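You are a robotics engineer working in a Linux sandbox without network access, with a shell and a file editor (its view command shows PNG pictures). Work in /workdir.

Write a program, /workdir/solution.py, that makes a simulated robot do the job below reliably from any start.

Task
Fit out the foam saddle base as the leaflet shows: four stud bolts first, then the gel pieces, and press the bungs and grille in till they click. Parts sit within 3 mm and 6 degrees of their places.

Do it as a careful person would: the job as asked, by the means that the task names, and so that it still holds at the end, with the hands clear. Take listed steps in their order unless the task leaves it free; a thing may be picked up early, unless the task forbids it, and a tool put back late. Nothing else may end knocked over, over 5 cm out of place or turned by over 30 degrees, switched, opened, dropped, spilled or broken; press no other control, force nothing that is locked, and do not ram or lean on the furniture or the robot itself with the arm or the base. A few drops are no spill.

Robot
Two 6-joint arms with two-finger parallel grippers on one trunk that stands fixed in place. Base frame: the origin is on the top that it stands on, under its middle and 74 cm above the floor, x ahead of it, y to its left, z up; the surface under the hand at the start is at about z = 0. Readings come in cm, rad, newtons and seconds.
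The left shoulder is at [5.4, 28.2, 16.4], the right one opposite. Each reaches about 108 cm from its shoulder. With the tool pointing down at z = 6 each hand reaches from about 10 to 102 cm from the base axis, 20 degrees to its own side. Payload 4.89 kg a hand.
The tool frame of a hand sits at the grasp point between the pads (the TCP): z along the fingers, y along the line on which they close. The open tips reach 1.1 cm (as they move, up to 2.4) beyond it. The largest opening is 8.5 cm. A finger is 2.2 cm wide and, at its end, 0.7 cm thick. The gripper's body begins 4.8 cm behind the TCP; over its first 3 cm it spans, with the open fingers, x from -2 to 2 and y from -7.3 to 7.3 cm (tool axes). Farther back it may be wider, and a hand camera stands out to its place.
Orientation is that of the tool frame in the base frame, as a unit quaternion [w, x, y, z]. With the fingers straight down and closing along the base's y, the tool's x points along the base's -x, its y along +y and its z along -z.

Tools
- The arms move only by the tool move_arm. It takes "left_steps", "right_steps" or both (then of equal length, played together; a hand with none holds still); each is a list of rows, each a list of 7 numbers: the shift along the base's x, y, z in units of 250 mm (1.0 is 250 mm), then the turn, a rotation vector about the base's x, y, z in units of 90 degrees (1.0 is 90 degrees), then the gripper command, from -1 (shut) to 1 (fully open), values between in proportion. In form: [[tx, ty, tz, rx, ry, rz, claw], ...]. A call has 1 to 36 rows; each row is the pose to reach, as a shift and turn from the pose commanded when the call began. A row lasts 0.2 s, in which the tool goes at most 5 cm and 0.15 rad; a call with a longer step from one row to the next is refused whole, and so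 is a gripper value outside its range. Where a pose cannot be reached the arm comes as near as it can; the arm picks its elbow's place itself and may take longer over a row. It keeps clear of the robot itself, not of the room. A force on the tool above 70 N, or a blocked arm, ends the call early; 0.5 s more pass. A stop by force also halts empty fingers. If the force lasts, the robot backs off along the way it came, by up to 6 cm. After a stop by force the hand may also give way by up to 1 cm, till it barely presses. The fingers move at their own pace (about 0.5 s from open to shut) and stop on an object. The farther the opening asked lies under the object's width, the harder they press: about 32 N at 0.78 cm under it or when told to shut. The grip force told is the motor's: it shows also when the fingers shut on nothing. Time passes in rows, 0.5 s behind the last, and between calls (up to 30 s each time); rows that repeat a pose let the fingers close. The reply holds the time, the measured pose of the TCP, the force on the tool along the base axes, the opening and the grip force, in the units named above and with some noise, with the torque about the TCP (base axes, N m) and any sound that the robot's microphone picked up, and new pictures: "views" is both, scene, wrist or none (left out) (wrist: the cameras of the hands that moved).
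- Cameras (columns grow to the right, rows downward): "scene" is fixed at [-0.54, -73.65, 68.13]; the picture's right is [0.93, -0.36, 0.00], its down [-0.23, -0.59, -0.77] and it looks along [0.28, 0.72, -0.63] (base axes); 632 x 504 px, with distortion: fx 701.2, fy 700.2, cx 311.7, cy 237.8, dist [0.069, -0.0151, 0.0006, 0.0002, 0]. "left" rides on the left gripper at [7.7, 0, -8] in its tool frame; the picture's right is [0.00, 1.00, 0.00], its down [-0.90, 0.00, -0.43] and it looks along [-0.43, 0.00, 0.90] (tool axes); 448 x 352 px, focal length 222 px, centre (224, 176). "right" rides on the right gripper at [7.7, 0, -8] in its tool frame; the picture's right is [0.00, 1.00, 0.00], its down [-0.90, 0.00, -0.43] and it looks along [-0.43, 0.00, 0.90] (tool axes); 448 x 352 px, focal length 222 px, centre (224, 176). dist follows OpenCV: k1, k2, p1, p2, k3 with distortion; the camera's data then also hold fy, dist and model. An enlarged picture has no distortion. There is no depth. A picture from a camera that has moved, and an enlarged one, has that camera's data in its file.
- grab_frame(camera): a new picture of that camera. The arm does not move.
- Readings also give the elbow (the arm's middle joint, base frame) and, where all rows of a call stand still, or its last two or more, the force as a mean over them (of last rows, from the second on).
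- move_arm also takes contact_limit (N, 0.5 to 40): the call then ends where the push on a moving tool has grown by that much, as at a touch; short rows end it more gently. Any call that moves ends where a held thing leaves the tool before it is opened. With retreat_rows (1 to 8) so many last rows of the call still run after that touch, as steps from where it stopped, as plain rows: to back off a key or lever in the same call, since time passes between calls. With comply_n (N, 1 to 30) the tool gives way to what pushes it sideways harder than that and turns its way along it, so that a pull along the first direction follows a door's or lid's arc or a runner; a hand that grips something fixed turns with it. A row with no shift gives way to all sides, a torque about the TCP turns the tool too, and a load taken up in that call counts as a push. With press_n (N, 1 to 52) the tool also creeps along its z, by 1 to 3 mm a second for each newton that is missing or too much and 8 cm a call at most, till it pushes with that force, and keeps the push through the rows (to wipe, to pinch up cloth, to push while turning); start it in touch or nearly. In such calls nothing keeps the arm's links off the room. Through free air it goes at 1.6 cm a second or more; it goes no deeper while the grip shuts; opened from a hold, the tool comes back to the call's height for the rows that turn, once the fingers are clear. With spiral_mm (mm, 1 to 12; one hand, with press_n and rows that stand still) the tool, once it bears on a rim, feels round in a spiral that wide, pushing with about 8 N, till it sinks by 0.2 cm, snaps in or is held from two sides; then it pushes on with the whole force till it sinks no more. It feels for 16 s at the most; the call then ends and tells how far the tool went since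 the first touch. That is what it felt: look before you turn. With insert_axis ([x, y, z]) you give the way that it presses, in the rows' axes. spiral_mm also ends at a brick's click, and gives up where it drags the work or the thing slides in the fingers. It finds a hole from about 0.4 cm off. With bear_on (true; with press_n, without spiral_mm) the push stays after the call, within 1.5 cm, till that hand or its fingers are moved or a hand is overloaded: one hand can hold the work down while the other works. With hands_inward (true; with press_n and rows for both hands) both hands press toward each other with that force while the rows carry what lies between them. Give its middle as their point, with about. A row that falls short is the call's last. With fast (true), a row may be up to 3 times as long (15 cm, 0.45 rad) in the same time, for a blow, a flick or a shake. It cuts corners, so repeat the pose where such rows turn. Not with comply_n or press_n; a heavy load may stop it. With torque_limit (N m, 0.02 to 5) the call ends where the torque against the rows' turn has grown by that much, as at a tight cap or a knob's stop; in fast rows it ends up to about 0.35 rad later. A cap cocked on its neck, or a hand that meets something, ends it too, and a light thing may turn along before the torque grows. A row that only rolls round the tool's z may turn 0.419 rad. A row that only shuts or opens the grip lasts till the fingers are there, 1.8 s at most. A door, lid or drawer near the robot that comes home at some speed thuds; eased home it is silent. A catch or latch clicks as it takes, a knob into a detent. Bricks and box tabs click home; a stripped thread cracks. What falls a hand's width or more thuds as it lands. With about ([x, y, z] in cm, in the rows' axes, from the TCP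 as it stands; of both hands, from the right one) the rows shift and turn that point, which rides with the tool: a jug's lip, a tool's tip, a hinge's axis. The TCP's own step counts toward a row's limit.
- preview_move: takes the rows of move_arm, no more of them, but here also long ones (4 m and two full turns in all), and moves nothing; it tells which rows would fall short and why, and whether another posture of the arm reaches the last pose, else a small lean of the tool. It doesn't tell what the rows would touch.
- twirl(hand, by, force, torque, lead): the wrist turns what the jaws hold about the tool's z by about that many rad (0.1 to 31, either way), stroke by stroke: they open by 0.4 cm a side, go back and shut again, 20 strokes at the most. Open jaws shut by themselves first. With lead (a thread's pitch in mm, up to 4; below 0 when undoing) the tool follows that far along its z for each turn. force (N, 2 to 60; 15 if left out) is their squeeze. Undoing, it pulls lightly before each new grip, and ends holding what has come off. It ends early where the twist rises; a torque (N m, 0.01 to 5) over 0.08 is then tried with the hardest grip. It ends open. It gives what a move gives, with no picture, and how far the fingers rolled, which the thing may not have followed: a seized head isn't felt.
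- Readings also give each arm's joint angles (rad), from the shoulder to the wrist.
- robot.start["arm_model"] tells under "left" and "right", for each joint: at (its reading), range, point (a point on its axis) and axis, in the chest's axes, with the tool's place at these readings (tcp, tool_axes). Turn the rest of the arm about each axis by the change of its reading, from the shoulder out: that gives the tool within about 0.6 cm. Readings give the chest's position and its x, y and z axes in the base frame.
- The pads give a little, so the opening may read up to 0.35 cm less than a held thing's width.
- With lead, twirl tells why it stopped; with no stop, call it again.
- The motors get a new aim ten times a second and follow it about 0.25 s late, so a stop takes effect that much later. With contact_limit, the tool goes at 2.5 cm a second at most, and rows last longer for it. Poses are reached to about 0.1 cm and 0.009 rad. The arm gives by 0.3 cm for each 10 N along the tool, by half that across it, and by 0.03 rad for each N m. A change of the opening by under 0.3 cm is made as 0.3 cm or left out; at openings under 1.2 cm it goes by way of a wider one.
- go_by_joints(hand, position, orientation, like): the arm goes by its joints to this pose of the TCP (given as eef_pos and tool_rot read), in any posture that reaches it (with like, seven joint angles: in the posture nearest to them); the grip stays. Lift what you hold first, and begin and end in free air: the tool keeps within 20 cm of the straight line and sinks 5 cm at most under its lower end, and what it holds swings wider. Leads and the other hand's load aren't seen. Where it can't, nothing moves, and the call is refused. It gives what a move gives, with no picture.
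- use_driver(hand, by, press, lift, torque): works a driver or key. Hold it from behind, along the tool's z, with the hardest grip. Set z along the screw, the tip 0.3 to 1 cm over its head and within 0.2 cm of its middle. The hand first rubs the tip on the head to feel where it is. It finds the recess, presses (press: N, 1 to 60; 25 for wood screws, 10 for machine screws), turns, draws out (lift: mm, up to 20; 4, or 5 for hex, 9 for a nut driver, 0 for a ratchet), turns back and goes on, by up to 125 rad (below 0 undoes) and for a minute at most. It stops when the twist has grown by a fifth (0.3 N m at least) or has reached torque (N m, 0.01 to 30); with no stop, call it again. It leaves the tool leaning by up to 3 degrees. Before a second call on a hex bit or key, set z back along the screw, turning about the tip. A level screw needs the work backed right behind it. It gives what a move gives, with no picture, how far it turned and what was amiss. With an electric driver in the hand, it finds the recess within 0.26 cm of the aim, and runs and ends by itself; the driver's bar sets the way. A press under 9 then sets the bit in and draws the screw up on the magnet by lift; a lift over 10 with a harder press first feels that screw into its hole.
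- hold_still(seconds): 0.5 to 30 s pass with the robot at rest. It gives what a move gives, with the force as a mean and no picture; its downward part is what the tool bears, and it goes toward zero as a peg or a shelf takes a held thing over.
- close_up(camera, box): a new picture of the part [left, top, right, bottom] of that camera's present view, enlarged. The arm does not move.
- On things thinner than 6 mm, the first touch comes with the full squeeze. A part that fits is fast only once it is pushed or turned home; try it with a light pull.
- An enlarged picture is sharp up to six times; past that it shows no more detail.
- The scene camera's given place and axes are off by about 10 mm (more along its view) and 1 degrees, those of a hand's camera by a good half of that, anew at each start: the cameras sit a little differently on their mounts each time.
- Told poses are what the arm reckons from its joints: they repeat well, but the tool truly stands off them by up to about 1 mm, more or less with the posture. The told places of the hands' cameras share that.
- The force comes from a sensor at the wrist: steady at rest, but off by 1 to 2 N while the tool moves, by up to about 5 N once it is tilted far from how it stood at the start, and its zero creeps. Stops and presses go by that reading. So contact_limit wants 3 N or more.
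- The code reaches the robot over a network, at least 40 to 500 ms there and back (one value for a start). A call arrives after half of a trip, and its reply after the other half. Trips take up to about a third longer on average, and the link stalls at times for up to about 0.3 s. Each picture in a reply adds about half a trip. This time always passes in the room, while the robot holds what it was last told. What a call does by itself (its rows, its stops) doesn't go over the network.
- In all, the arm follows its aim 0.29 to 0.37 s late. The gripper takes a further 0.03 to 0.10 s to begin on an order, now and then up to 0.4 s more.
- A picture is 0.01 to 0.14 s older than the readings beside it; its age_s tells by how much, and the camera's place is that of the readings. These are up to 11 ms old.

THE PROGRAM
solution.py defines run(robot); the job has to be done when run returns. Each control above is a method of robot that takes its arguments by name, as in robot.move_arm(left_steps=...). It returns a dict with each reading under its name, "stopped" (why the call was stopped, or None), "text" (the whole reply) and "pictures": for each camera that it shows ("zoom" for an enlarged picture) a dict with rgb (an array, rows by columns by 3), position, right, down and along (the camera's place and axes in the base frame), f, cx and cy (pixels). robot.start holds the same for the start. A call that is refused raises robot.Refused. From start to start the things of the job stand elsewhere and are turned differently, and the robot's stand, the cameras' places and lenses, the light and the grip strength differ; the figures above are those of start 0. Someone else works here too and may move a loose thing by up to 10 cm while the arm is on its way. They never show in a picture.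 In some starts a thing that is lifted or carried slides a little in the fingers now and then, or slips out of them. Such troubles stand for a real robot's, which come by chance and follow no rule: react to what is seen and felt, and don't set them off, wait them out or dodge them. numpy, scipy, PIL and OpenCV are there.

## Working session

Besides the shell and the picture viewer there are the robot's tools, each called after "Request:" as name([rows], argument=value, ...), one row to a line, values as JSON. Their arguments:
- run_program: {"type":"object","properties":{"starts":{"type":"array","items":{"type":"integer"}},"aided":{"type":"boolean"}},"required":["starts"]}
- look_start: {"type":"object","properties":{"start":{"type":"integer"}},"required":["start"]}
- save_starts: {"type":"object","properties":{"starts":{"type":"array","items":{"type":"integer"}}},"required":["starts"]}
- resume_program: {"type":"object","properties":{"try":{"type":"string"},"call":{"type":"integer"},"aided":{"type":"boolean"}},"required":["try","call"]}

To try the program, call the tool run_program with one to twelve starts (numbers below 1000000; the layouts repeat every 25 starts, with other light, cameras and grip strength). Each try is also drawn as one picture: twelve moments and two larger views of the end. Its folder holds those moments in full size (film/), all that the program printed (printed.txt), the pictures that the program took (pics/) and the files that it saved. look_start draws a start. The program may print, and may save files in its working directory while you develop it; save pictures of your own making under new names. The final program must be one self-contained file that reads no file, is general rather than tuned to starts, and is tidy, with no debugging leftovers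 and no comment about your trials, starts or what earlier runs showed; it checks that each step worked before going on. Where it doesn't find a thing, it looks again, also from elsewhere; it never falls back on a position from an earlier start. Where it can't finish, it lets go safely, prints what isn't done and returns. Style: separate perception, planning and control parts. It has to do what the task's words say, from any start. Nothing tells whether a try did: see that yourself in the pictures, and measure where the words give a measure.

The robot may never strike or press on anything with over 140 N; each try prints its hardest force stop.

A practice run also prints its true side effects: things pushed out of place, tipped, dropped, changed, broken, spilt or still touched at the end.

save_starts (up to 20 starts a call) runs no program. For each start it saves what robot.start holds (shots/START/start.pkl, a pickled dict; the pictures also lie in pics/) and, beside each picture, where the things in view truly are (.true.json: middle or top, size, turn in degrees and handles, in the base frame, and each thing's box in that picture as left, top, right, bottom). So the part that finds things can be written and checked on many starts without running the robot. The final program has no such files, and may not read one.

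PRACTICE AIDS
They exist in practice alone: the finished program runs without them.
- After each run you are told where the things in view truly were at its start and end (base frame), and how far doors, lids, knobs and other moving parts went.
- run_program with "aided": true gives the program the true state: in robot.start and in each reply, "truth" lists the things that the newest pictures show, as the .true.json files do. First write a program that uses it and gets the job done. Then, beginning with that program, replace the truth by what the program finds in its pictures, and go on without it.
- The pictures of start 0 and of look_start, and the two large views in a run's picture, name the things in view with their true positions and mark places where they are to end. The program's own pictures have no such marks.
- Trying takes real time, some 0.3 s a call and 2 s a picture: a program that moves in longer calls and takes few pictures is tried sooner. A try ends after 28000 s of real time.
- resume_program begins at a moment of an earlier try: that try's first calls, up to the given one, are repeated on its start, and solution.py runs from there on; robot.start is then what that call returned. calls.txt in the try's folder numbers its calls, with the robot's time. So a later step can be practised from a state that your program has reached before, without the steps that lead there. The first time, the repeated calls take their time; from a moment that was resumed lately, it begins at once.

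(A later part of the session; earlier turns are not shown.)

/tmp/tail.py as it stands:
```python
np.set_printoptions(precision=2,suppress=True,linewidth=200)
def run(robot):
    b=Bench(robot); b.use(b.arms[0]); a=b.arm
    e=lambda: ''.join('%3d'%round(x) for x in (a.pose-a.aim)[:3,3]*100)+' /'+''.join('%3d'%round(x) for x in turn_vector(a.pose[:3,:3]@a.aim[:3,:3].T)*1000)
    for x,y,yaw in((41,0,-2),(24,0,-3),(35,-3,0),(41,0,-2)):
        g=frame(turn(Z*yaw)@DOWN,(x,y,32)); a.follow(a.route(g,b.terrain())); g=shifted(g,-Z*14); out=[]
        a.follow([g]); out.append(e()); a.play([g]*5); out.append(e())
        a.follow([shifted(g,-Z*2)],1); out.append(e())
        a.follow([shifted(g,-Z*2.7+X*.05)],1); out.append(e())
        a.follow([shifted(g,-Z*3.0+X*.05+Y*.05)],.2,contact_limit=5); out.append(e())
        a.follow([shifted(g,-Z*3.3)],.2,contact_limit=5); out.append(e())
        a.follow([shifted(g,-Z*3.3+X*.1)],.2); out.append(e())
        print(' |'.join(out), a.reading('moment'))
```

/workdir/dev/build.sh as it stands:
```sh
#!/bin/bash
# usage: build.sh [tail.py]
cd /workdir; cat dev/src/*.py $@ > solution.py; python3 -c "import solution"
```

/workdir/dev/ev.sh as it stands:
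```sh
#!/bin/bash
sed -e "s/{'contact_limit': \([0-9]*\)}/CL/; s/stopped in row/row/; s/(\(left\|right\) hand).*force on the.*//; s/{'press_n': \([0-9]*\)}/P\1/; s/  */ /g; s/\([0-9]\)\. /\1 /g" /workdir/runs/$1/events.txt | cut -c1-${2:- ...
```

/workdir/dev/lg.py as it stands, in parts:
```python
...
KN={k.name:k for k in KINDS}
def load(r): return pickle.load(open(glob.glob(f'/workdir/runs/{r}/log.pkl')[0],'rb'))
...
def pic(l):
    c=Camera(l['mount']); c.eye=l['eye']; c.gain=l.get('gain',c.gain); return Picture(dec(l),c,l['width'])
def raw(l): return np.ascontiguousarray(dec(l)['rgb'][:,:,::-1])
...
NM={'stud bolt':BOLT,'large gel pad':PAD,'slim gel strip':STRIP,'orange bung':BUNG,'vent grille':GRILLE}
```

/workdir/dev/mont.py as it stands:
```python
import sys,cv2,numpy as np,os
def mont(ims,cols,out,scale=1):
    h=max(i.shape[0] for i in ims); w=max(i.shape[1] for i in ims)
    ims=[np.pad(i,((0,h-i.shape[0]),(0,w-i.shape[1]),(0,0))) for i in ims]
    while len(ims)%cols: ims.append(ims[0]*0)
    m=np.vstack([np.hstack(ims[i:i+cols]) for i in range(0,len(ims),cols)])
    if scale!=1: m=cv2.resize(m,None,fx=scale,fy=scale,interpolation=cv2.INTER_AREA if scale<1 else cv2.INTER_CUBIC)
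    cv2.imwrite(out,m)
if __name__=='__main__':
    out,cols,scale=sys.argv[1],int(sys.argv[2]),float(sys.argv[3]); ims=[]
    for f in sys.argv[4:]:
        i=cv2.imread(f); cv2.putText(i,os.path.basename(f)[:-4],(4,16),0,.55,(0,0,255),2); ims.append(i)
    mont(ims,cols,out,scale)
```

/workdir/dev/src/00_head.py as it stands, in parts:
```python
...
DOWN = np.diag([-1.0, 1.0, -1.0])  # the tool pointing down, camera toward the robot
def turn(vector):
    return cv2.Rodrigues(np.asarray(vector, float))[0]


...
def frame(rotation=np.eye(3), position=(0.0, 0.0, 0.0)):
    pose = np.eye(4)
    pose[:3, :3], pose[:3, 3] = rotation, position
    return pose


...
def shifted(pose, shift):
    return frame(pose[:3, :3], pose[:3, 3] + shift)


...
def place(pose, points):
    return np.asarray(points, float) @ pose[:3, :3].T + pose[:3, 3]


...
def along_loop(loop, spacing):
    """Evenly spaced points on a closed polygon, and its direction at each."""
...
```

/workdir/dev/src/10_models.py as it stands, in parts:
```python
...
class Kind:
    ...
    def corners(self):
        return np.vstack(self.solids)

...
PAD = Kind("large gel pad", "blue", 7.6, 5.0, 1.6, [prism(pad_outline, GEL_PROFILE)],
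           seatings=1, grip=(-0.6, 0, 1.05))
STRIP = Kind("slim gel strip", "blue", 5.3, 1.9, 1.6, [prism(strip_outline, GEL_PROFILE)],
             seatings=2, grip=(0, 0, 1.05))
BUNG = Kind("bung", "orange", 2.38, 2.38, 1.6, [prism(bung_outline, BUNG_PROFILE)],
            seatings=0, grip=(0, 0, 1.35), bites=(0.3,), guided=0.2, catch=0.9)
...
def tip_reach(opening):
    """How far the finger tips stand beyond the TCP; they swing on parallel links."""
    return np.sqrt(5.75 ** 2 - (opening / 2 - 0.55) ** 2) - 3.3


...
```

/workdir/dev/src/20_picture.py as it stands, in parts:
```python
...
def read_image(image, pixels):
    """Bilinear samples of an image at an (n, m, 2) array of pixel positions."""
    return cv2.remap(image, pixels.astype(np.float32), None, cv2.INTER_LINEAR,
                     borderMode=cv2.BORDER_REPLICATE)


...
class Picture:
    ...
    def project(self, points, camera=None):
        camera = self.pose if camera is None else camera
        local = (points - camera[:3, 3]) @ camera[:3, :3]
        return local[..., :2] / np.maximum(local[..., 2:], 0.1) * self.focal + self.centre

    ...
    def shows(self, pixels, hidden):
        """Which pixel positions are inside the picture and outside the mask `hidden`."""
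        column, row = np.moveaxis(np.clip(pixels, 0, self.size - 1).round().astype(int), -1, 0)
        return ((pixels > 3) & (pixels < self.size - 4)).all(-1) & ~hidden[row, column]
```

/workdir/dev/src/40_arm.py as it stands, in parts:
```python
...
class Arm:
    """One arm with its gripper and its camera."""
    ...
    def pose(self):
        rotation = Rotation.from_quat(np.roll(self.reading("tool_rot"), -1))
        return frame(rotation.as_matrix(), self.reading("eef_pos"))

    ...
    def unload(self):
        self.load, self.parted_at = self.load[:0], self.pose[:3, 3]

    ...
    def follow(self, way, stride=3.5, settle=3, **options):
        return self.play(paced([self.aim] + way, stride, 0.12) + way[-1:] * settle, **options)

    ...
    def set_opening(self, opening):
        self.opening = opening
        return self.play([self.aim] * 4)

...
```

```bash
cd /workdir && dev/ev.sh 021_start119 120 | grep -v "play\|-- call" | cut -d' ' -f3- | head -150
```

```text
23 stock [('bolt', 29, 19, 4, 0, 0.59), ('bolt', 18, 15, 2, 0, 0.56), ('bolt', 29, 24, 4, 0, 0.55), ('bolt', 17, 
23 == left large gel pad
25 examine right [ 16.6 -11.9 1.5] tilt 11 q0.75 err[-0.12 0.05 -0.03] tilt11
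26 pick w5.04 lean4 cost0.13 
26 TOSS False [49.8 2.2 11.2]
29 stock [(' pad', 53, 0, 3, 110, 0.4)]
31 examine left [ 22.2 -27.9 2 ] tilt 1 q0.85 err[-0.06 0.15 0.03] tilt0
32 !! pick the part is no longer where it was
35 stock [(' pad', 27, -25, 2, 2, 0.64)]
37 examine left [ 27.1 -25.4 2 ] tilt 0 q0.87 err[-0.09 0.15 0 ] tilt0
38 pick w5.00 lean0 cost0.00 
39 held q0.84 [-0.05 0.09 0.02] [-0.4 -0.1 0.1] err[-0.09 0.17 -0.02] tilt0
41 seated True err[-0.06 0.14 0 ] tilt0
41 == right large gel pad
43 examine left [52.9 -0.3 2.4] tilt 76 q0.37 err[-0.64 0.25 0.02] tilt121
43 !! pick the left hand cannot get at the part
46 stock [(' pad', 53, 0, 3, 68, 0.41)]
48 !! examine no large gel pad shows where one was seen
51 stock []
52 seated False err[ -0.06 -10.23 0 ] tilt0
53 seated False err[ -0.06 -10.23 0 ] tilt0
67 stock [('bolt', 29, 24, 4, 0, 0.63), ('bolt', 29, 19, 3, 0, 0.57), ('bolt', 17, 15, 2, 0, 0.52), ('bolt', 17, 
69 !! examine no large gel pad shows where one was seen
83 stock [('bolt', 18, 15, 2, 0, 0.56), ('bolt', 29, 24, 4, 0, 0.5), ('bolt', 29, 19, 4, 0, 0.46), ('bolt', 17, 2
85 examine left [53.2 0.3 3.9] tilt 67 q0.35 err[-0.34 0.8 1.49] tilt121
85 !! pick the left hand cannot get at the part
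88 stock [('bolt', 53, -10, 2, 178, 0.23), ('bolt', 52, -5, 2, 108, 0.22), (' pad', 53, 0, 2, 65, 0.43)]
90 examine right [53 -0.4 1.6] tilt 86 q0.47 err[-0.51 0.08 -0.79] tilt121
90 !! pick the right hand cannot get at the part
93 stock [('bolt', 52, 9, 2, 112, 0.23), ('bolt', 52, 6, 1, 62, 0.22), (' pad', 53, -1, 3, 112, 0.41)]
95 examine right [53.1 -0.5 1.8] tilt 88 q0.41 err[-0.43 0.01 -0.63] tilt121
95 !! pick the right hand cannot get at the part
98 stock [('bolt', 52, 9, 2, 111, 0.24), ('bolt', 52, -13, 1, 108, 0.22), (' pad', 53, 0, 3, 104, 0.48)]
100 !! examine no large gel pad shows where one was seen
114 stock [('bolt', 17, 26, 2, 0, 0.64), ('bolt', 18, 15, 2, 0, 0.57), ('bolt', 29, 24, 4, 0, 0.55), ('bolt', 29,
114 !! fit the right large gel pad could not be fitted
114 == left slim gel strip
116 examine left [ 40.8 -14.5 2 ] tilt 0 q0.80 err[-0.08 0.19 0.01] tilt0
116 !! pick the left hand cannot get at the part
119 stock [('trip', 41, -15, 2, 177, 0.65)]
121 examine left [ 37.9 -27.8 2 ] tilt 1 q0.91 err[-0.04 0.19 0.02] tilt0
122 pick w1.89 lean0 cost0.08 
123 held q0.81 [0.03 0.08 0.01] [-0.2 -0 0.1] err[-0.13 0.16 0.01] tilt1
125 seated True err[ 0 0.06 -0 ] tilt0
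125 == right slim gel strip
127 examine left [ 40.8 -14.5 2 ] tilt 0 q0.80 err[-0.07 0.18 -0 ] tilt0
127 !! pick the left hand cannot get at the part
130 stock [('trip', 41, -15, 2, 3, 0.64)]
132 examine left [ 40.8 -14.5 2.1] tilt 1 q0.88 err[-0.06 0.19 0.08] tilt0
133 pick w1.89 lean0 cost0.00 
134 held q0.77 [-0.05 0.1 0.02] [-0.4 0.2 -0.3] err[-0.13 0.12 0.01] tilt0
136 seated True err[-0.16 0.17 0.01] tilt0
136 == front bung
138 examine left [38.9 24.6 2 ] tilt 0 q0.84 err[-0.13 0.13 -0.01] tilt0
139 pick w2.31 lean0 cost0.00 
139 TOSS False [46.1 -0.4 10.6]
140 seated False err[-6.48 -7.07 5.5 ] tilt121
141 seated False err[-6.44 -7.04 5.5 ] tilt121
144 stock [(' pad', 53, 0, 3, 105, 0.45), ('bung', 52, 7, 2, 61, 0.75)]
146 examine left [38.3 14.1 2 ] tilt 0 q0.90 err[-0.13 0.12 0.02] tilt0
147 pick w2.31 lean0 cost0.01 
148 held q0.87 [0.04 0.1 0.02] [-0.3 -0.2 -0.7] err[-0.02 0.15 0.03] tilt1
seated True err[-0.1 0.13 -0 ] tilt0
== rear bung
examine left [52.4 7.4 1.8] tilt 60 q0.69 err[-0.07 0.19 0.05] tilt122
!! pick the left hand cannot get at the part
stock [(' pad', 53, 0, 3, 61, 0.41), ('bung', 52, 7, 2, 61, 0.74), ('ille', 47, 16, 2, 0, 1.03)]
examine right [52.4 7.3 1.9] tilt 58 q0.68 err[-0.05 0.05 0.05] tilt122
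!! pick the right hand cannot get at the part
stock [(' pad', 53, 0, 3, 103, 0.35), ('bung', 52, 7, 2, 60, 0.78), ('ille', 47, 16, 2, 0, 1.04)]
examine right [52.4 7.2 1.9] tilt 58 q0.71 err[-0.08 0.04 0.05] tilt122
!! pick the right hand cannot get at the part
stock [(' pad', 53, -1, 2, 61, 0.53), ('bung', 52, 7, 2, 60, 0.75), ('ille', 47, 16, 2, 0, 1.04)]
examine right [52.5 7.3 1.7] tilt 123 q0.63 err[ 0.01 0.11 -0.13] tilt122
!! pick the right hand cannot get at the part
stock [('bolt', 18, 15, 2, 0, 0.55), ('bolt', 29, 24, 4, 0, 0.52), ('bolt', 29, 19, 4, 0, 0.52), ('bolt', 45,
examine left [52.4 7.4 1.9] tilt 119 q0.76 err[-0.11 0.2 0.08] tilt122
!! pick the left hand cannot get at the part
stock [('bolt', 52, 11, 2, 108, 0.23), (' pad', 53, 0, 3, 121, 0.51), ('bung', 52, 7, 2, 61, 0.76), ('ille', 
examine left [52.4 7.4 1.9] tilt 118 q0.81 err[-0.11 0.21 0.06] tilt122
!! pick the left hand cannot get at the part
stock [('bolt', 52, -6, 2, 110, 0.28), (' pad', 53, 0, 3, 120, 0.58), ('bung', 52, 7, 2, 61, 0.75), ('ille', 
examine left [52.4 7.4 1.9] tilt 60 q0.69 err[-0.1 0.18 0.12] tilt122
!! pick the left hand cannot get at the part
stock [('bolt', 52, 11, 2, 108, 0.24), (' pad', 53, 0, 2, 61, 0.75), ('bung', 52, 7, 2, 61, 0.74), ('ille', 4
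examine right [52.5 7.3 1.8] tilt 58 q0.70 err[-0.04 0.05 0.02] tilt122
!! pick the right hand cannot get at the part
stock [('bolt', 17, 26, 2, 0, 0.64), ('bolt', 18, 15, 2, 0, 0.57), ('bolt', 29, 24, 3, 0, 0.55), ('bolt', 29,
!! fit the rear bung could not be fitted
== vent grille
examine left [47.1 15.9 2 ] tilt 0 q0.94 err[-0.13 0.18 0.02] tilt0
pick w2.13 lean0 cost0.00 
TOSS False [41.8 4 10.5]
stock [('bolt', 52, 11, 1, 65, 0.23), (' pad', 53, 0, 3, 118, 0.47), ('bung', 52, 7, 2, 63, 0.72), ('ille', 4
examine left [43.8 11.5 2 ] tilt 180 q0.77 err[-0.04 0.14 0.01] tilt180
pick w2.06 lean36 cost20.00 TURN
held q0.71 [-0 0.08 0.02] [ 0.7 0.3 -0.3] err[-0.04 0.21 0.09] tilt179
set down [ 39.9 -18.9 2 ] 179
stock [('ille', 40, -19, 2, 179, 0.88)]
examine right [ 39.9 -19 2.1] tilt 178 q0.79 err[-0.08 0.07 0.07] tilt180
pick w6.47 lean60 cost16.32 TURN
held q0.89 [0.09 0.08 0.06] [ 0.2 1.8 -1 ] err[-0.08 0.11 0.06] tilt180
set down [ 39.8 -18.9 2.3] 90
stock [('bolt', 39, -19, 2, 80, 0.25), ('ille', 40, -19, 2, 90, 0.7)]
examine left [ 39.9 -18.7 2.2] tilt 90 q0.83 err[-0.04 0.11 -0.12] tilt90
pick w6.47 lean35 cost7.97 TURN
held q0.90 [0.19 0.03 0.03] [ 0.2 -0.7 -0.1] err[0.04 0.16 0.01] tilt90
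set down [ 30.9 -22 2.5] 10
stock [('bolt', 18, 15, 2, 0, 0.55), ('bolt', 29, 24, 4, 0, 0.51), ('bolt', 29, 19, 4, 0, 0.46), ('bolt', 17,
examine right [ 30.6 -22 1.9] tilt 0 q0.97 err[-0.09 -0 -0.05] tilt0
pick w2.06 lean11 cost0.16 
held q0.80 [ 0.12 0.07 -0.02] [-0.6 -0.6 0 ] err[-0.04 0.09 -0.02] tilt12
seated True err[-0.07 -0.03 -0.07] tilt0
```

```bash
cd /workdir && dev/build.sh && cd dev && python3 - <<'E'
from lg import *
L=load('021_start120')
mont([raw(L[i]) for i in (37,38,39,43,44,45,36,48,46)],3,'/tmp/a.png')
for r in ('021_start119','021_start121','021_start105','021_start120'):
    L=load(r)
    for i,l in enumerate(L):
        if l['tag']=='examine' and l.get('kind'):
            k=KN[l['kind']]
            T=min([t for t in l['truth'] or [] if NM.get(t['name']) is k],key=lambda t:norm(l['target']-t['centre']),default=None)
            if T and T['tilt']>25: print(r[4:],i,k.name,T['tilt'],end='; ')
E
```

```text
start119 43 large gel pad 121; start119 48 large gel pad 121; start119 69 large gel pad 121; start119 85 large gel pad 121; start119 90 large gel pad 121; start119 95 large gel pad 121; start119 100 large gel pad 121; start119 152 bung 122; start119 157 bung 122; start119 162 bung 122; start119 167 bung 122; start119 183 bung 122; start119 188 bung 122; start119 193 bung 122; start119 198 bung 122; start119 220 grille 180; start119 227 grille 180; start119 234 grille 90; start121 94 bung 92; start120 44 large gel pad 180; start120 110 bung 92; start120 128 bung 92; start120 135 bung 180; start120 142 bung 92; start120 149 bung 92; 
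```

View /tmp/a.png

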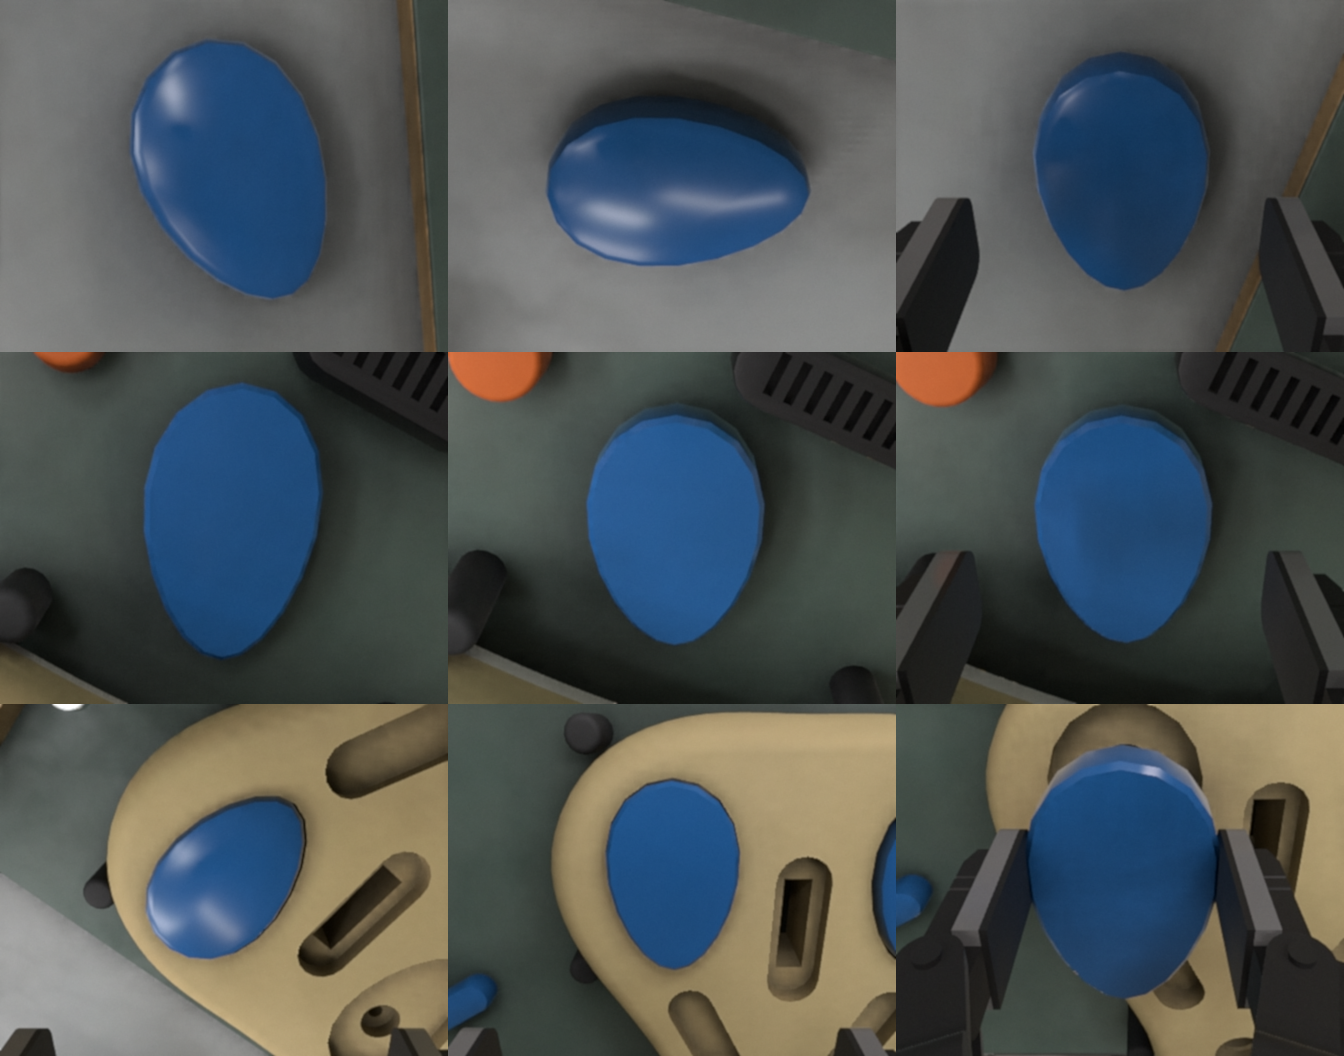

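```bash
cd /workdir/dev && cat > t10.py <<'E'
from lg import *
def gloss(p,kind,pose):
    top=kind.corners[kind.corners[:,2]==kind.height]
    ring=along_loop(top,.15)[0]
    pts=np.vstack([ring*(s,s,1) for s in np.linspace(.2,1,9)])
    px=p.project(place(pose,pts)); ok=p.shows(px,p.fingers)
    c=read_image(p.rgb,px[ok][None])[0]
    A=np.c_[pts[ok,:2],np.ones(ok.sum())]
    w=c[:,0]/c[:,2]          # whiteness
    b=np.log(c[:,2]-c[:,0]+5)    # diffuse shading
    f=lambda v:(v-A@np.linalg.lstsq(A,v,rcond=None)[0]).std()
    return f(w),f(b)
R=[]
for r in sorted(glob.glob('/workdir/runs/01[3679]_*')+glob.glob('/workdir/runs/02*')):
    r=r.split('/')[-1]
    try: L=load(r)
    except IndexError: continue
    for i,l in enumerate(L):
        if l['tag']=='examine' and l.get('found') and KN.get(l['kind']) in (PAD,STRIP,BUNG):
            k=KN[l['kind']]; pose=l['found'][0][0]
            if abs(pose[2,2])<.8: continue
            if pose[2,2]<0: pose=pose@frame(turn(X*np.pi),Z*k.height)
            T=min([t for t in l['truth'] or [] if NM.get(t['name']) is k],key=lambda t:norm(l['target']-t['centre']),default=None)
            G=np.array([gloss(pic(x),k,pose) for x in L[i-1:i+1]])
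            R.append((k.name[-3:],T['tilt'] if T else -1,r,i,*G.max(0)))
for k in ('pad','rip','ung'):
    U=[x for x in R if x[0]==k and x[1]<90]
    for j in (4,5):
        print(k,len(U),j,[ '%s:%d %.3f'%(x[2].replace('_start','/'),x[3],x[j]) for x in sorted(U,key=lambda x:x[j])[:6]],np.median([x[j] for x in U]).round(3))
    print('  inv',[x[2:4]+tuple(np.round(x[4:],3)) for x in R if x[0]==k and x[1]>90])
E
python3 t10.py
```

```text
pad 84 4 ['017/13:94 0.027', '016/3:53 0.049', '013/3:55 0.051', '019/110:49 0.065', '019/109:49 0.067', '013/0:90 0.068'] 0.105
pad 84 5 ['017/13:94 0.048', '013/3:55 0.073', '013/0:96 0.109', '013/2:57 nan', '016/3:53 0.073', '019/109:49 0.096'] nan
  inv [('021_start120', 44, np.float64(0.007), np.float64(0.022))]
rip 68 4 ['019/18:72 0.016', '013/2:84 0.019', '019/109:67 0.028', '019/108:75 0.030', '021/121:70 0.032', '019/106:61 0.033'] 0.06
rip 68 5 ['013/2:84 0.030', '019/18:72 0.034', '019/108:75 0.040', '021/121:70 0.044', '021/121:63 0.050', '021/121:50 0.050'] nan
  inv []
ung 80 4 ['019/114:138 0.114', '016/4:88 0.120', '013/4:181 0.125', '013/4:203 0.125', '019/114:123 0.126', '017/23:146 0.127'] 0.17
ung 80 5 ['013/2:93 nan', '013/2:115 nan', '013/2:137 nan', '013/2:159 nan', '013/2:181 nan', '013/2:203 nan'] nan
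  inv [('019_start111', 90, np.float64(0.349), np.float64(nan)), ('019_start116', 89, np.float64(0.262), np.float64(nan)), ('021_start120', 135, np.float64(0.306), np.float64(nan))]/workdir/dev/t10.py:10: RuntimeWarning: invalid value encountered in log
  b=np.log(c[:,2]-c[:,0]+5)    # diffuse shading
```

```bash
cd /workdir
cat > dev/tail_g.py <<'E'
def run(robot):
    arm=Arm(robot,'left'); out=[]
    def bungs():
        return [t for t in robot.grab_frame(camera='left').get('truth') or [] if t['name']=='orange bung']
    T=[t for t in robot.start['truth'] if t['name']=='orange bung' and t['tilt']<3]
    at=np.array(T[0]['centre']); spare=T[1:]
    for n in range(22):
        g=frame(DOWN,at+Z*(.8-.55+tip_reach(2.38)))
        try:
            arm.opening=4
            arm.follow([shifted(g,Z*3)]*(n==0 or out[-1].startswith('SLIP'))+[g],2,settle=2); arm.set_opening(0); arm.load=np.zeros((1,3))
            arm.follow([shifted(g,Z*3)],1)
            arm.follow([shifted(g,(0,0,6)),shifted(g,(-6,4,6)),shifted(g,(4,4,4)),shifted(g,Z*1.5)])
            t=min(bungs(),key=lambda t:norm(at-t['centre']))
            d=arm.pose[2,3]-g[2,3]-(t['centre'][2]-at[2])
            out.append('.' if abs(d)<.17 and t['tilt']<4 else '[%.2f t%d w%.2f]'%(d,t['tilt'],arm.width))
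            arm.follow([shifted(g,Z*max(d,0))],.5,settle=1); arm.unload(); arm.set_opening(4); at[:2]=t['centre'][:2]
        except Trouble as e:
            out.append('SLIP(z%.0f)'%(arm.pose[2,3]-g[2,3])); arm.opening=4; arm.follow([shifted(g,Z*14)])
            B=[t for t in bungs() if (t['tilt']<3 or t['tilt']>177) and t['centre'][2]<2.2 and t['centre'][0]>28]
            if not B: break
            at=np.array(B[0]['centre'])
    print(''.join(out))
E
dev/build.sh dev/tail_g.py
```

```text
(no output)
```

Request:
run_program(starts=[120,121,107,3,4,18], aided=true)

```text
start 120: the program ran to its end; ended at 311 s after 155 calls; force stops 0; side effects: none; picture: runs/022_start120/film.png
truly, at the start (base frame, cm): stud bolt middle [24.0, 19.0, 3.6], turned -90.0 degrees; stud bolt middle [24.0, 24.0, 3.6], turned -90.0 degrees; stud bolt middle [30.2, 14.2, 3.6], turned -97.0 degrees; stud bolt middle [29.0, 24.0, 3.6], turned -90.0 degrees; large gel pad middle [14.3, -11.1, 0.8], turned -165.0 degrees; large gel pad middle [20.5, -29.2, 2.0], turned 36.0 degrees; slim gel strip middle [38.3, -18.2, 2.0], turned 31.0 degrees; slim gel strip middle [38.3, -25.8, 2.0], turned 42.0 degrees; orange bung middle [36.5, 17.0, 2.0], turned -90.0 degrees; orange bung middle [39.7, 22.1, 2.0], turned -4.0 degrees; vent grille middle [45.6, 15.4, 2.0], turned 63.0 degrees; gel leaflet middle [63.0, 1.1, 13.3], turned -91.0 degrees; foam saddle base middle [36.2, 0.0, 5.2], turned -90.0 degrees; yellow cloth middle [37.6, 48.2, 1.8], its own corners [[26.0, 44.4, 0.1], [35.1, 47.7, 0.1], [49.4, 57.6, 0.1], [38.7, 43.6, 5.5]], 21% lying open; gel work board middle [35.5, 0.0, 2.3], turned -90.0 degrees
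truly, at the end (base frame, cm): stud bolt middle [24.0, 19.0, 3.6], turned -90.0 degrees; stud bolt middle [24.0, 24.0, 3.6], turned -90.0 degrees; stud bolt middle [30.2, 14.2, 3.6], turned -97.0 degrees; stud bolt middle [29.0, 24.0, 3.6], turned -90.0 degrees; large gel pad middle [14.3, -11.1, 0.8], turned -165.0 degrees; large gel pad middle [20.5, -29.2, 2.0], turned 36.0 degrees; slim gel strip middle [38.3, -18.2, 2.0], turned 31.0 degrees; slim gel strip middle [38.3, -25.8, 2.0], turned 42.0 degrees; orange bung middle [36.3, 15.0, 2.0], turned -93.0 degrees; orange bung middle [39.7, 22.1, 2.0], turned -4.0 degrees; vent grille middle [45.6, 15.4, 2.0], turned 63.0 degrees; gel work board middle [35.5, 0.0, 2.3], turned -90.0 degrees; foam saddle base middle [36.2, 0.0, 5.2], turned -90.0 degrees; gel leaflet middle [63.0, 1.1, 13.3], turned -91.0 degrees; yellow cloth middle [37.6, 48.2, 1.8], its own corners [[26.0, 44.4, 0.1], [35.1, 47.7, 0.1], [49.4, 57.6, 0.1], [38.7, 43.6, 5.5]], 21% lying open
......................

start 121: the program ran to its end; ended at 302 s after 153 calls; force stops 0; side effects: none; picture: runs/022_start121/film.png
truly, at the start (base frame, cm): stud bolt middle [24.0, 19.0, 3.6], turned -90.0 degrees; stud bolt middle [16.7, 21.9, 2.4], turned 60.0 degrees; stud bolt middle [29.0, 19.0, 3.6], turned -90.0 degrees; stud bolt middle [29.0, 24.0, 3.6], turned -90.0 degrees; large gel pad middle [15.4, -6.9, 0.8], turned 66.0 degrees; large gel pad middle [21.8, -30.8, 2.0], turned -50.0 degrees; slim gel strip middle [41.9, -14.3, 2.0], turned -102.0 degrees; slim gel strip middle [38.5, -26.7, 2.0], turned 36.0 degrees; orange bung middle [36.5, 17.0, 2.0], turned -90.0 degrees; orange bung middle [42.7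, 27.9, 2.0], turned 59.0 degrees; vent grille middle [41.4, 15.7, 2.0], turned -172.0 degrees; gel leaflet middle [63.4, -1.6, 13.3], turned -89.0 degrees; foam saddle base middle [36.2, 0.0, 5.2], turned -90.0 degrees; yellow cloth middle [37.6, 48.2, 1.8], its own corners [[26.0, 44.4, 0.1], [35.1, 47.7, 0.1], [49.4, 57.6, 0.1], [38.7, 43.6, 5.5]], 21% lying open; gel work board middle [35.5, 0.0, 2.3], turned -90.0 degrees
truly, at the end (base frame, cm): stud bolt middle [24.0, 19.0, 3.6], turned -90.0 degrees; stud bolt middle [16.7, 21.9, 2.4], turned 60.0 degrees; stud bolt middle [29.0, 19.0, 3.6], turned -90.0 degrees; stud bolt middle [29.0, 24.0, 3.6], turned -90.0 degrees; large gel pad middle [15.4, -6.9, 0.8], turned 66.0 degrees; large gel pad middle [21.8, -30.8, 2.0], turned -50.0 degrees; slim gel strip middle [41.9, -14.3, 2.0], turned -102.0 degrees; slim gel strip middle [38.5, -26.7, 2.0], turned 36.0 degrees; orange bung middle [36.5, 15.9, 2.0], turned 99.0 degrees; orange bung middle [42.7, 27.9, 2.0], turned 59.0 degrees; vent grille middle [41.4, 15.7, 2.0], turned -172.0 degrees; gel work board middle [35.5, 0.0, 2.3], turned -90.0 degrees; foam saddle base middle [36.2, 0.0, 5.2], turned -90.0 degrees; gel leaflet middle [63.4, -1.6, 13.3], turned -89.0 degrees; yellow cloth middle [37.6, 48.2, 1.8], its own corners [[26.0, 44.4, 0.1], [35.1, 47.7, 0.1], [49.4, 57.6, 0.1], [38.7, 43.6, 5.5]], 21% lying open
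SLIP(z6)[0.20 t2 w2.32]...SLIP(z6)[-0.09 t180 w2.36][0.06 t180 w2.36][-0.03 t180 w2.36][-0.10 t180 w2.36][-0.01 t180 w2.36][-0.12 t180 w2.36][-0.09 t180 w2.36][-0.07 t180 w2.36][-0.06 t180 w2.36][0.05 t180 w2.36][-0.09 t180 w2.36][-0.03 t180 w2.36][-0.14 t179 w2.36][-0.08 t180 w2.36][-0.02 t180 w2.36][-0.02 t180 w2.36]

start 107: the program ran to its end; ended at 293 s after 154 calls; force stops 0; side effects: none; picture: runs/022_start107/film.png
truly, at the start (base frame, cm): stud bolt middle [19.0, 19.0, 3.6], turned -90.0 degrees; stud bolt middle [10.1, 24.9, 2.4], turned -10.0 degrees; stud bolt middle [24.0, 19.0, 3.6], turned -90.0 degrees; stud bolt middle [24.0, 24.0, 3.6], turned -90.0 degrees; large gel pad middle [12.0, -10.4, 0.8], turned -177.0 degrees; large gel pad middle [26.1, -35.0, 0.8], turned -155.0 degrees; slim gel strip middle [42.3, -19.2, 2.0], turned 27.0 degrees; slim gel strip middle [32.0, -22.0, 2.0], turned -102.0 degrees; orange bung middle [31.5, 17.0, 2.0], turned -90.0 degrees; orange bung middle [31.5, 26.9, 2.0], turned -76.0 degrees; vent grille middle [40.0, 17.0, 2.0], turned -75.0 degrees; gel leaflet middle [58.0, 1.5, 13.3], turned -91.0 degrees; yellow cloth middle [32.6, 48.2, 1.8], its own corners [[21.0, 44.4, 0.1], [30.1, 47.7, 0.1], [44.4, 57.6, 0.1], [33.7, 43.6, 5.5]], 21% lying open; foam saddle base middle [31.2, 0.0, 5.2], turned -90.0 degrees
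truly, at the end (base frame, cm): stud bolt middle [19.0, 19.0, 3.6], turned -90.0 degrees; stud bolt middle [10.1, 24.9, 2.4], turned -10.0 degrees; stud bolt middle [24.0, 19.0, 3.6], turned -90.0 degrees; stud bolt middle [24.0, 24.0, 3.6], turned -90.0 degrees; large gel pad middle [12.0, -10.4, 0.8], turned -177.0 degrees; large gel pad middle [26.1, -35.0, 0.8], turned -155.0 degrees; slim gel strip middle [42.3, -19.2, 2.0], turned 27.0 degrees; slim gel strip middle [32.0, -22.0, 2.0], turned -102.0 degrees; orange bung middle [32.3, 17.4, 2.0], turned -91.0 degrees; orange bung middle [31.5, 26.9, 2.0], turned -76.0 degrees; vent grille middle [40.0, 17.0, 2.0], turned -75.0 degrees; gel work board middle [30.5, 0.0, 2.3], turned -90.0 degrees; foam saddle base middle [31.2, 0.0, 5.2], turned -90.0 degrees; gel leaflet middle [58.0, 1.5, 13.3], turned -91.0 degrees; yellow cloth middle [32.6, 48.2, 1.8], its own corners [[21.0, 44.4, 0.1], [30.1, 47.7, 0.1], [44.4, 57.6, 0.1], [33.7, 43.6, 5.5]], 21% lying open
...........SLIP(z2)..........

start 3: the program ran to its end; ended at 298 s after 153 calls; force stops 0; side effects: none; picture: runs/022_start3/film.png
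truly, at the start (base frame, cm): stud bolt middle [20.8, 19.0, 3.6], turned -113.0 degrees; stud bolt middle [18.9, 24.2, 2.4], turned 89.0 degrees; stud bolt middle [29.1, 15.2, 3.6], turned 140.0 degrees; stud bolt middle [29.0, 24.0, 3.6], turned -90.0 degrees; large gel pad middle [27.3, -33.6, 1.4], turned 61.0 degrees; slim gel strip middle [40.9, -16.2, 2.0], turned 26.0 degrees; slim gel strip middle [37.0, -22.0, 2.0], turned -102.0 degrees; orange bung middle [37.3, 16.0, 2.0], turned -118.0 degrees; orange bung middle [38.5, 32.7, 0.8], turned 78.0 degrees; vent grille middle [43.5, 17.0, 2.0], turned 16.0 degrees; foam saddle base middle [36.2, 0.0, 5.2], turned -90.0 degrees; gel leaflet middle [63.5, 4.6, 13.3], turned -90.0 degrees; gel work board middle [35.5, 0.0, 2.3], turned -90.0 degrees; yellow cloth middle [37.6, 48.2, 1.8], its own corners [[26.0, 44.4, 0.1], [35.1, 47.7, 0.1], [49.4, 57.6, 0.1], [38.7, 43.6, 5.5]], 21% lying open
truly, at the end (base frame, cm): stud bolt middle [20.8, 19.0, 3.6], turned -114.0 degrees; stud bolt middle [18.9, 24.2, 2.4], turned 89.0 degrees; stud bolt middle [29.1, 15.2, 3.6], turned 140.0 degrees; stud bolt middle [29.0, 24.0, 3.6], turned -90.0 degrees; large gel pad middle [14.3, -5.3, 0.8], turned 170.0 degrees; large gel pad middle [27.3, -33.6, 1.4], turned 61.0 degrees; slim gel strip middle [40.9, -16.2, 2.0], turned 26.0 degrees; slim gel strip middle [37.0, -22.0, 2.0], turned -102.0 degrees; orange bung middle [37.1, 19.0, 2.0], turned 119.0 degrees; orange bung middle [38.5, 32.7, 0.8], turned 78.0 degrees; vent grille middle [43.5, 17.0, 2.0], turned 16.0 degrees; gel work board middle [35.5, 0.0, 2.3], turned -90.0 degrees; foam saddle base middle [36.2, 0.0, 5.2], turned -90.0 degrees; yellow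 cloth middle [37.6, 48.2, 1.8], its own corners [[26.0, 44.4, 0.1], [35.1, 47.7, 0.1], [49.4, 57.6, 0.1], [38.7, 43.6, 5.5]], 21% lying open; gel leaflet middle [63.5, 4.6, 13.3], turned -90.0 degrees
....................SLIP(z3)[0.01 t180 w2.35]

start 4: the program ran to its end; ended at 280 s after 153 calls; force stops 0; side effects: none; picture: runs/022_start4/film.png
truly, at the start (base frame, cm): stud bolt middle [24.0, 19.0, 3.6], turned -90.0 degrees; stud bolt middle [19.9, 21.6, 3.6], turned -121.0 degrees; stud bolt middle [29.6, 16.1, 3.6], turned -104.0 degrees; stud bolt middle [29.0, 24.0, 3.6], turned -90.0 degrees; large gel pad middle [22.8, -15.5, 2.0], turned 67.0 degrees; large gel pad middle [18.9, -30.1, 1.9], turned -109.0 degrees; slim gel strip middle [44.2, -19.7, 2.0], turned -91.0 degrees; slim gel strip middle [36.7, -26.1, 2.0], turned 27.0 degrees; orange bung middle [36.5, 17.0, 2.0], turned -90.0 degrees; orange bung middle [39.9, 24.9, 2.0], turned 117.0 degrees; vent grille middle [47.3, 17.0, 2.0], turned -79.0 degrees; gel leaflet middle [63.0, 0.0, 13.3], turned -90.0 degrees; yellow cloth middle [37.6, 48.2, 1.8], its own corners [[26.0, 44.4, 0.1], [35.1, 47.7, 0.1], [49.4, 57.6, 0.1], [38.7, 43.6, 5.5]], 21% lying open; foam saddle base middle [36.2, 0.0, 5.2], turned -90.0 degrees; gel work board middle [35.5, 0.0, 2.3], turned -90.0 degrees
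truly, at the end (base frame, cm): stud bolt middle [24.0, 19.0, 3.6], turned -90.0 degrees; stud bolt middle [19.9, 21.6, 3.6], turned -121.0 degrees; stud bolt middle [29.6, 16.1, 3.6], turned -104.0 degrees; stud bolt middle [29.0, 24.0, 3.6], turned -90.0 degrees; large gel pad middle [22.8, -15.5, 2.0], turned 67.0 degrees; large gel pad middle [18.9, -30.1, 1.8], turned -110.0 degrees; slim gel strip middle [44.2, -19.7, 2.0], turned -91.0 degrees; slim gel strip middle [36.7, -26.1, 2.0], turned 27.0 degrees; orange bung middle [33.4, 20.9, 2.0], turned -99.0 degrees; vent grille middle [47.3, 17.0, 2.0], turned -79.0 degrees; gel work board middle [35.5, 0.0, 2.3], turned -90.0 degrees; foam saddle base middle [36.2, 0.0, 5.2], turned -90.0 degrees; yellow cloth middle [37.6, 48.2, 1.8], its own corners [[26.0, 44.4, 0.1], [35.1, 47.7, 0.1], [49.4, 57.6, 0.1], [38.7, 43.6, 5.5]], 21% lying open; gel leaflet middle [63.0, 0.0, 13.3], turned -90.0 degrees
...[0.18 t2 w2.32]...SLIP(z5).[0.22 t0 w2.27]............

start 18: the program ran to its end; ended at 326 s after 150 calls; force stops 0; side effects: none; picture: runs/022_start18/film.png
truly, at the start (base frame, cm): stud bolt middle [19.0, 14.0, 3.6], turned -90.0 degrees; stud bolt middle [16.2, 20.5, 3.6], turned -26.0 degrees; stud bolt middle [24.0, 14.0, 3.6], turned -90.0 degrees; stud bolt middle [24.0, 19.0, 3.6], turned -90.0 degrees; large gel pad middle [23.8, -23.6, 2.0], turned -169.0 degrees; large gel pad middle [10.2, -29.2, 0.8], turned -169.0 degrees; slim gel strip middle [35.3, -20.1, 2.0], turned 151.0 degrees; slim gel strip middle [31.0, -37.8, 1.5], turned -17.0 degrees; orange bung middle [31.5, 12.0, 2.0], turned -90.0 degrees; orange bung middle [34.1, 22.2, 2.0], turned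 -65.0 degrees; vent grille middle [44.0, 10.4, 2.0], turned -160.0 degrees; gel leaflet middle [58.0, 1.2, 13.3], turned -90.0 degrees; yellow cloth middle [32.6, 43.2, 1.8], its own corners [[21.0, 39.4, 0.1], [30.1, 42.7, 0.1], [44.4, 52.6, 0.1], [33.7, 38.6, 5.5]], 21% lying open
truly, at the end (base frame, cm): stud bolt middle [19.0, 14.0, 3.6], turned -90.0 degrees; stud bolt middle [16.2, 20.5, 3.6], turned -26.0 degrees; stud bolt middle [24.0, 14.0, 3.6], turned -90.0 degrees; stud bolt middle [24.0, 19.0, 3.6], turned -90.0 degrees; large gel pad middle [23.8, -23.6, 2.0], turned -169.0 degrees; large gel pad middle [10.2, -29.2, 0.8], turned -169.0 degrees; slim gel strip middle [35.3, -20.1, 2.0], turned 151.0 degrees; slim gel strip middle [31.0, -37.9, 1.5], turned -17.0 degrees; orange bung middle [29.0, 13.8, 2.0], turned -99.0 degrees; orange bung middle [34.1, 22.2, 2.0], turned -65.0 degrees; vent grille middle [44.0, 10.4, 2.0], turned -160.0 degrees; gel work board middle [30.5, -5.0, 2.3], turned -90.0 degrees; foam saddle base middle [31.2, -5.0, 5.2], turned -90.0 degrees; yellow cloth middle [32.6, 43.2, 1.8], its own corners [[21.0, 39.4, 0.1], [30.1, 42.7, 0.1], [44.4, 52.6, 0.1], [33.7, 38.6, 5.5]], 21% lying open; gel leaflet middle [58.0, 1.2, 13.3], turned -90.0 degrees
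.SLIP(z3).....SLIP(z5).....SLIP(z3)........
```

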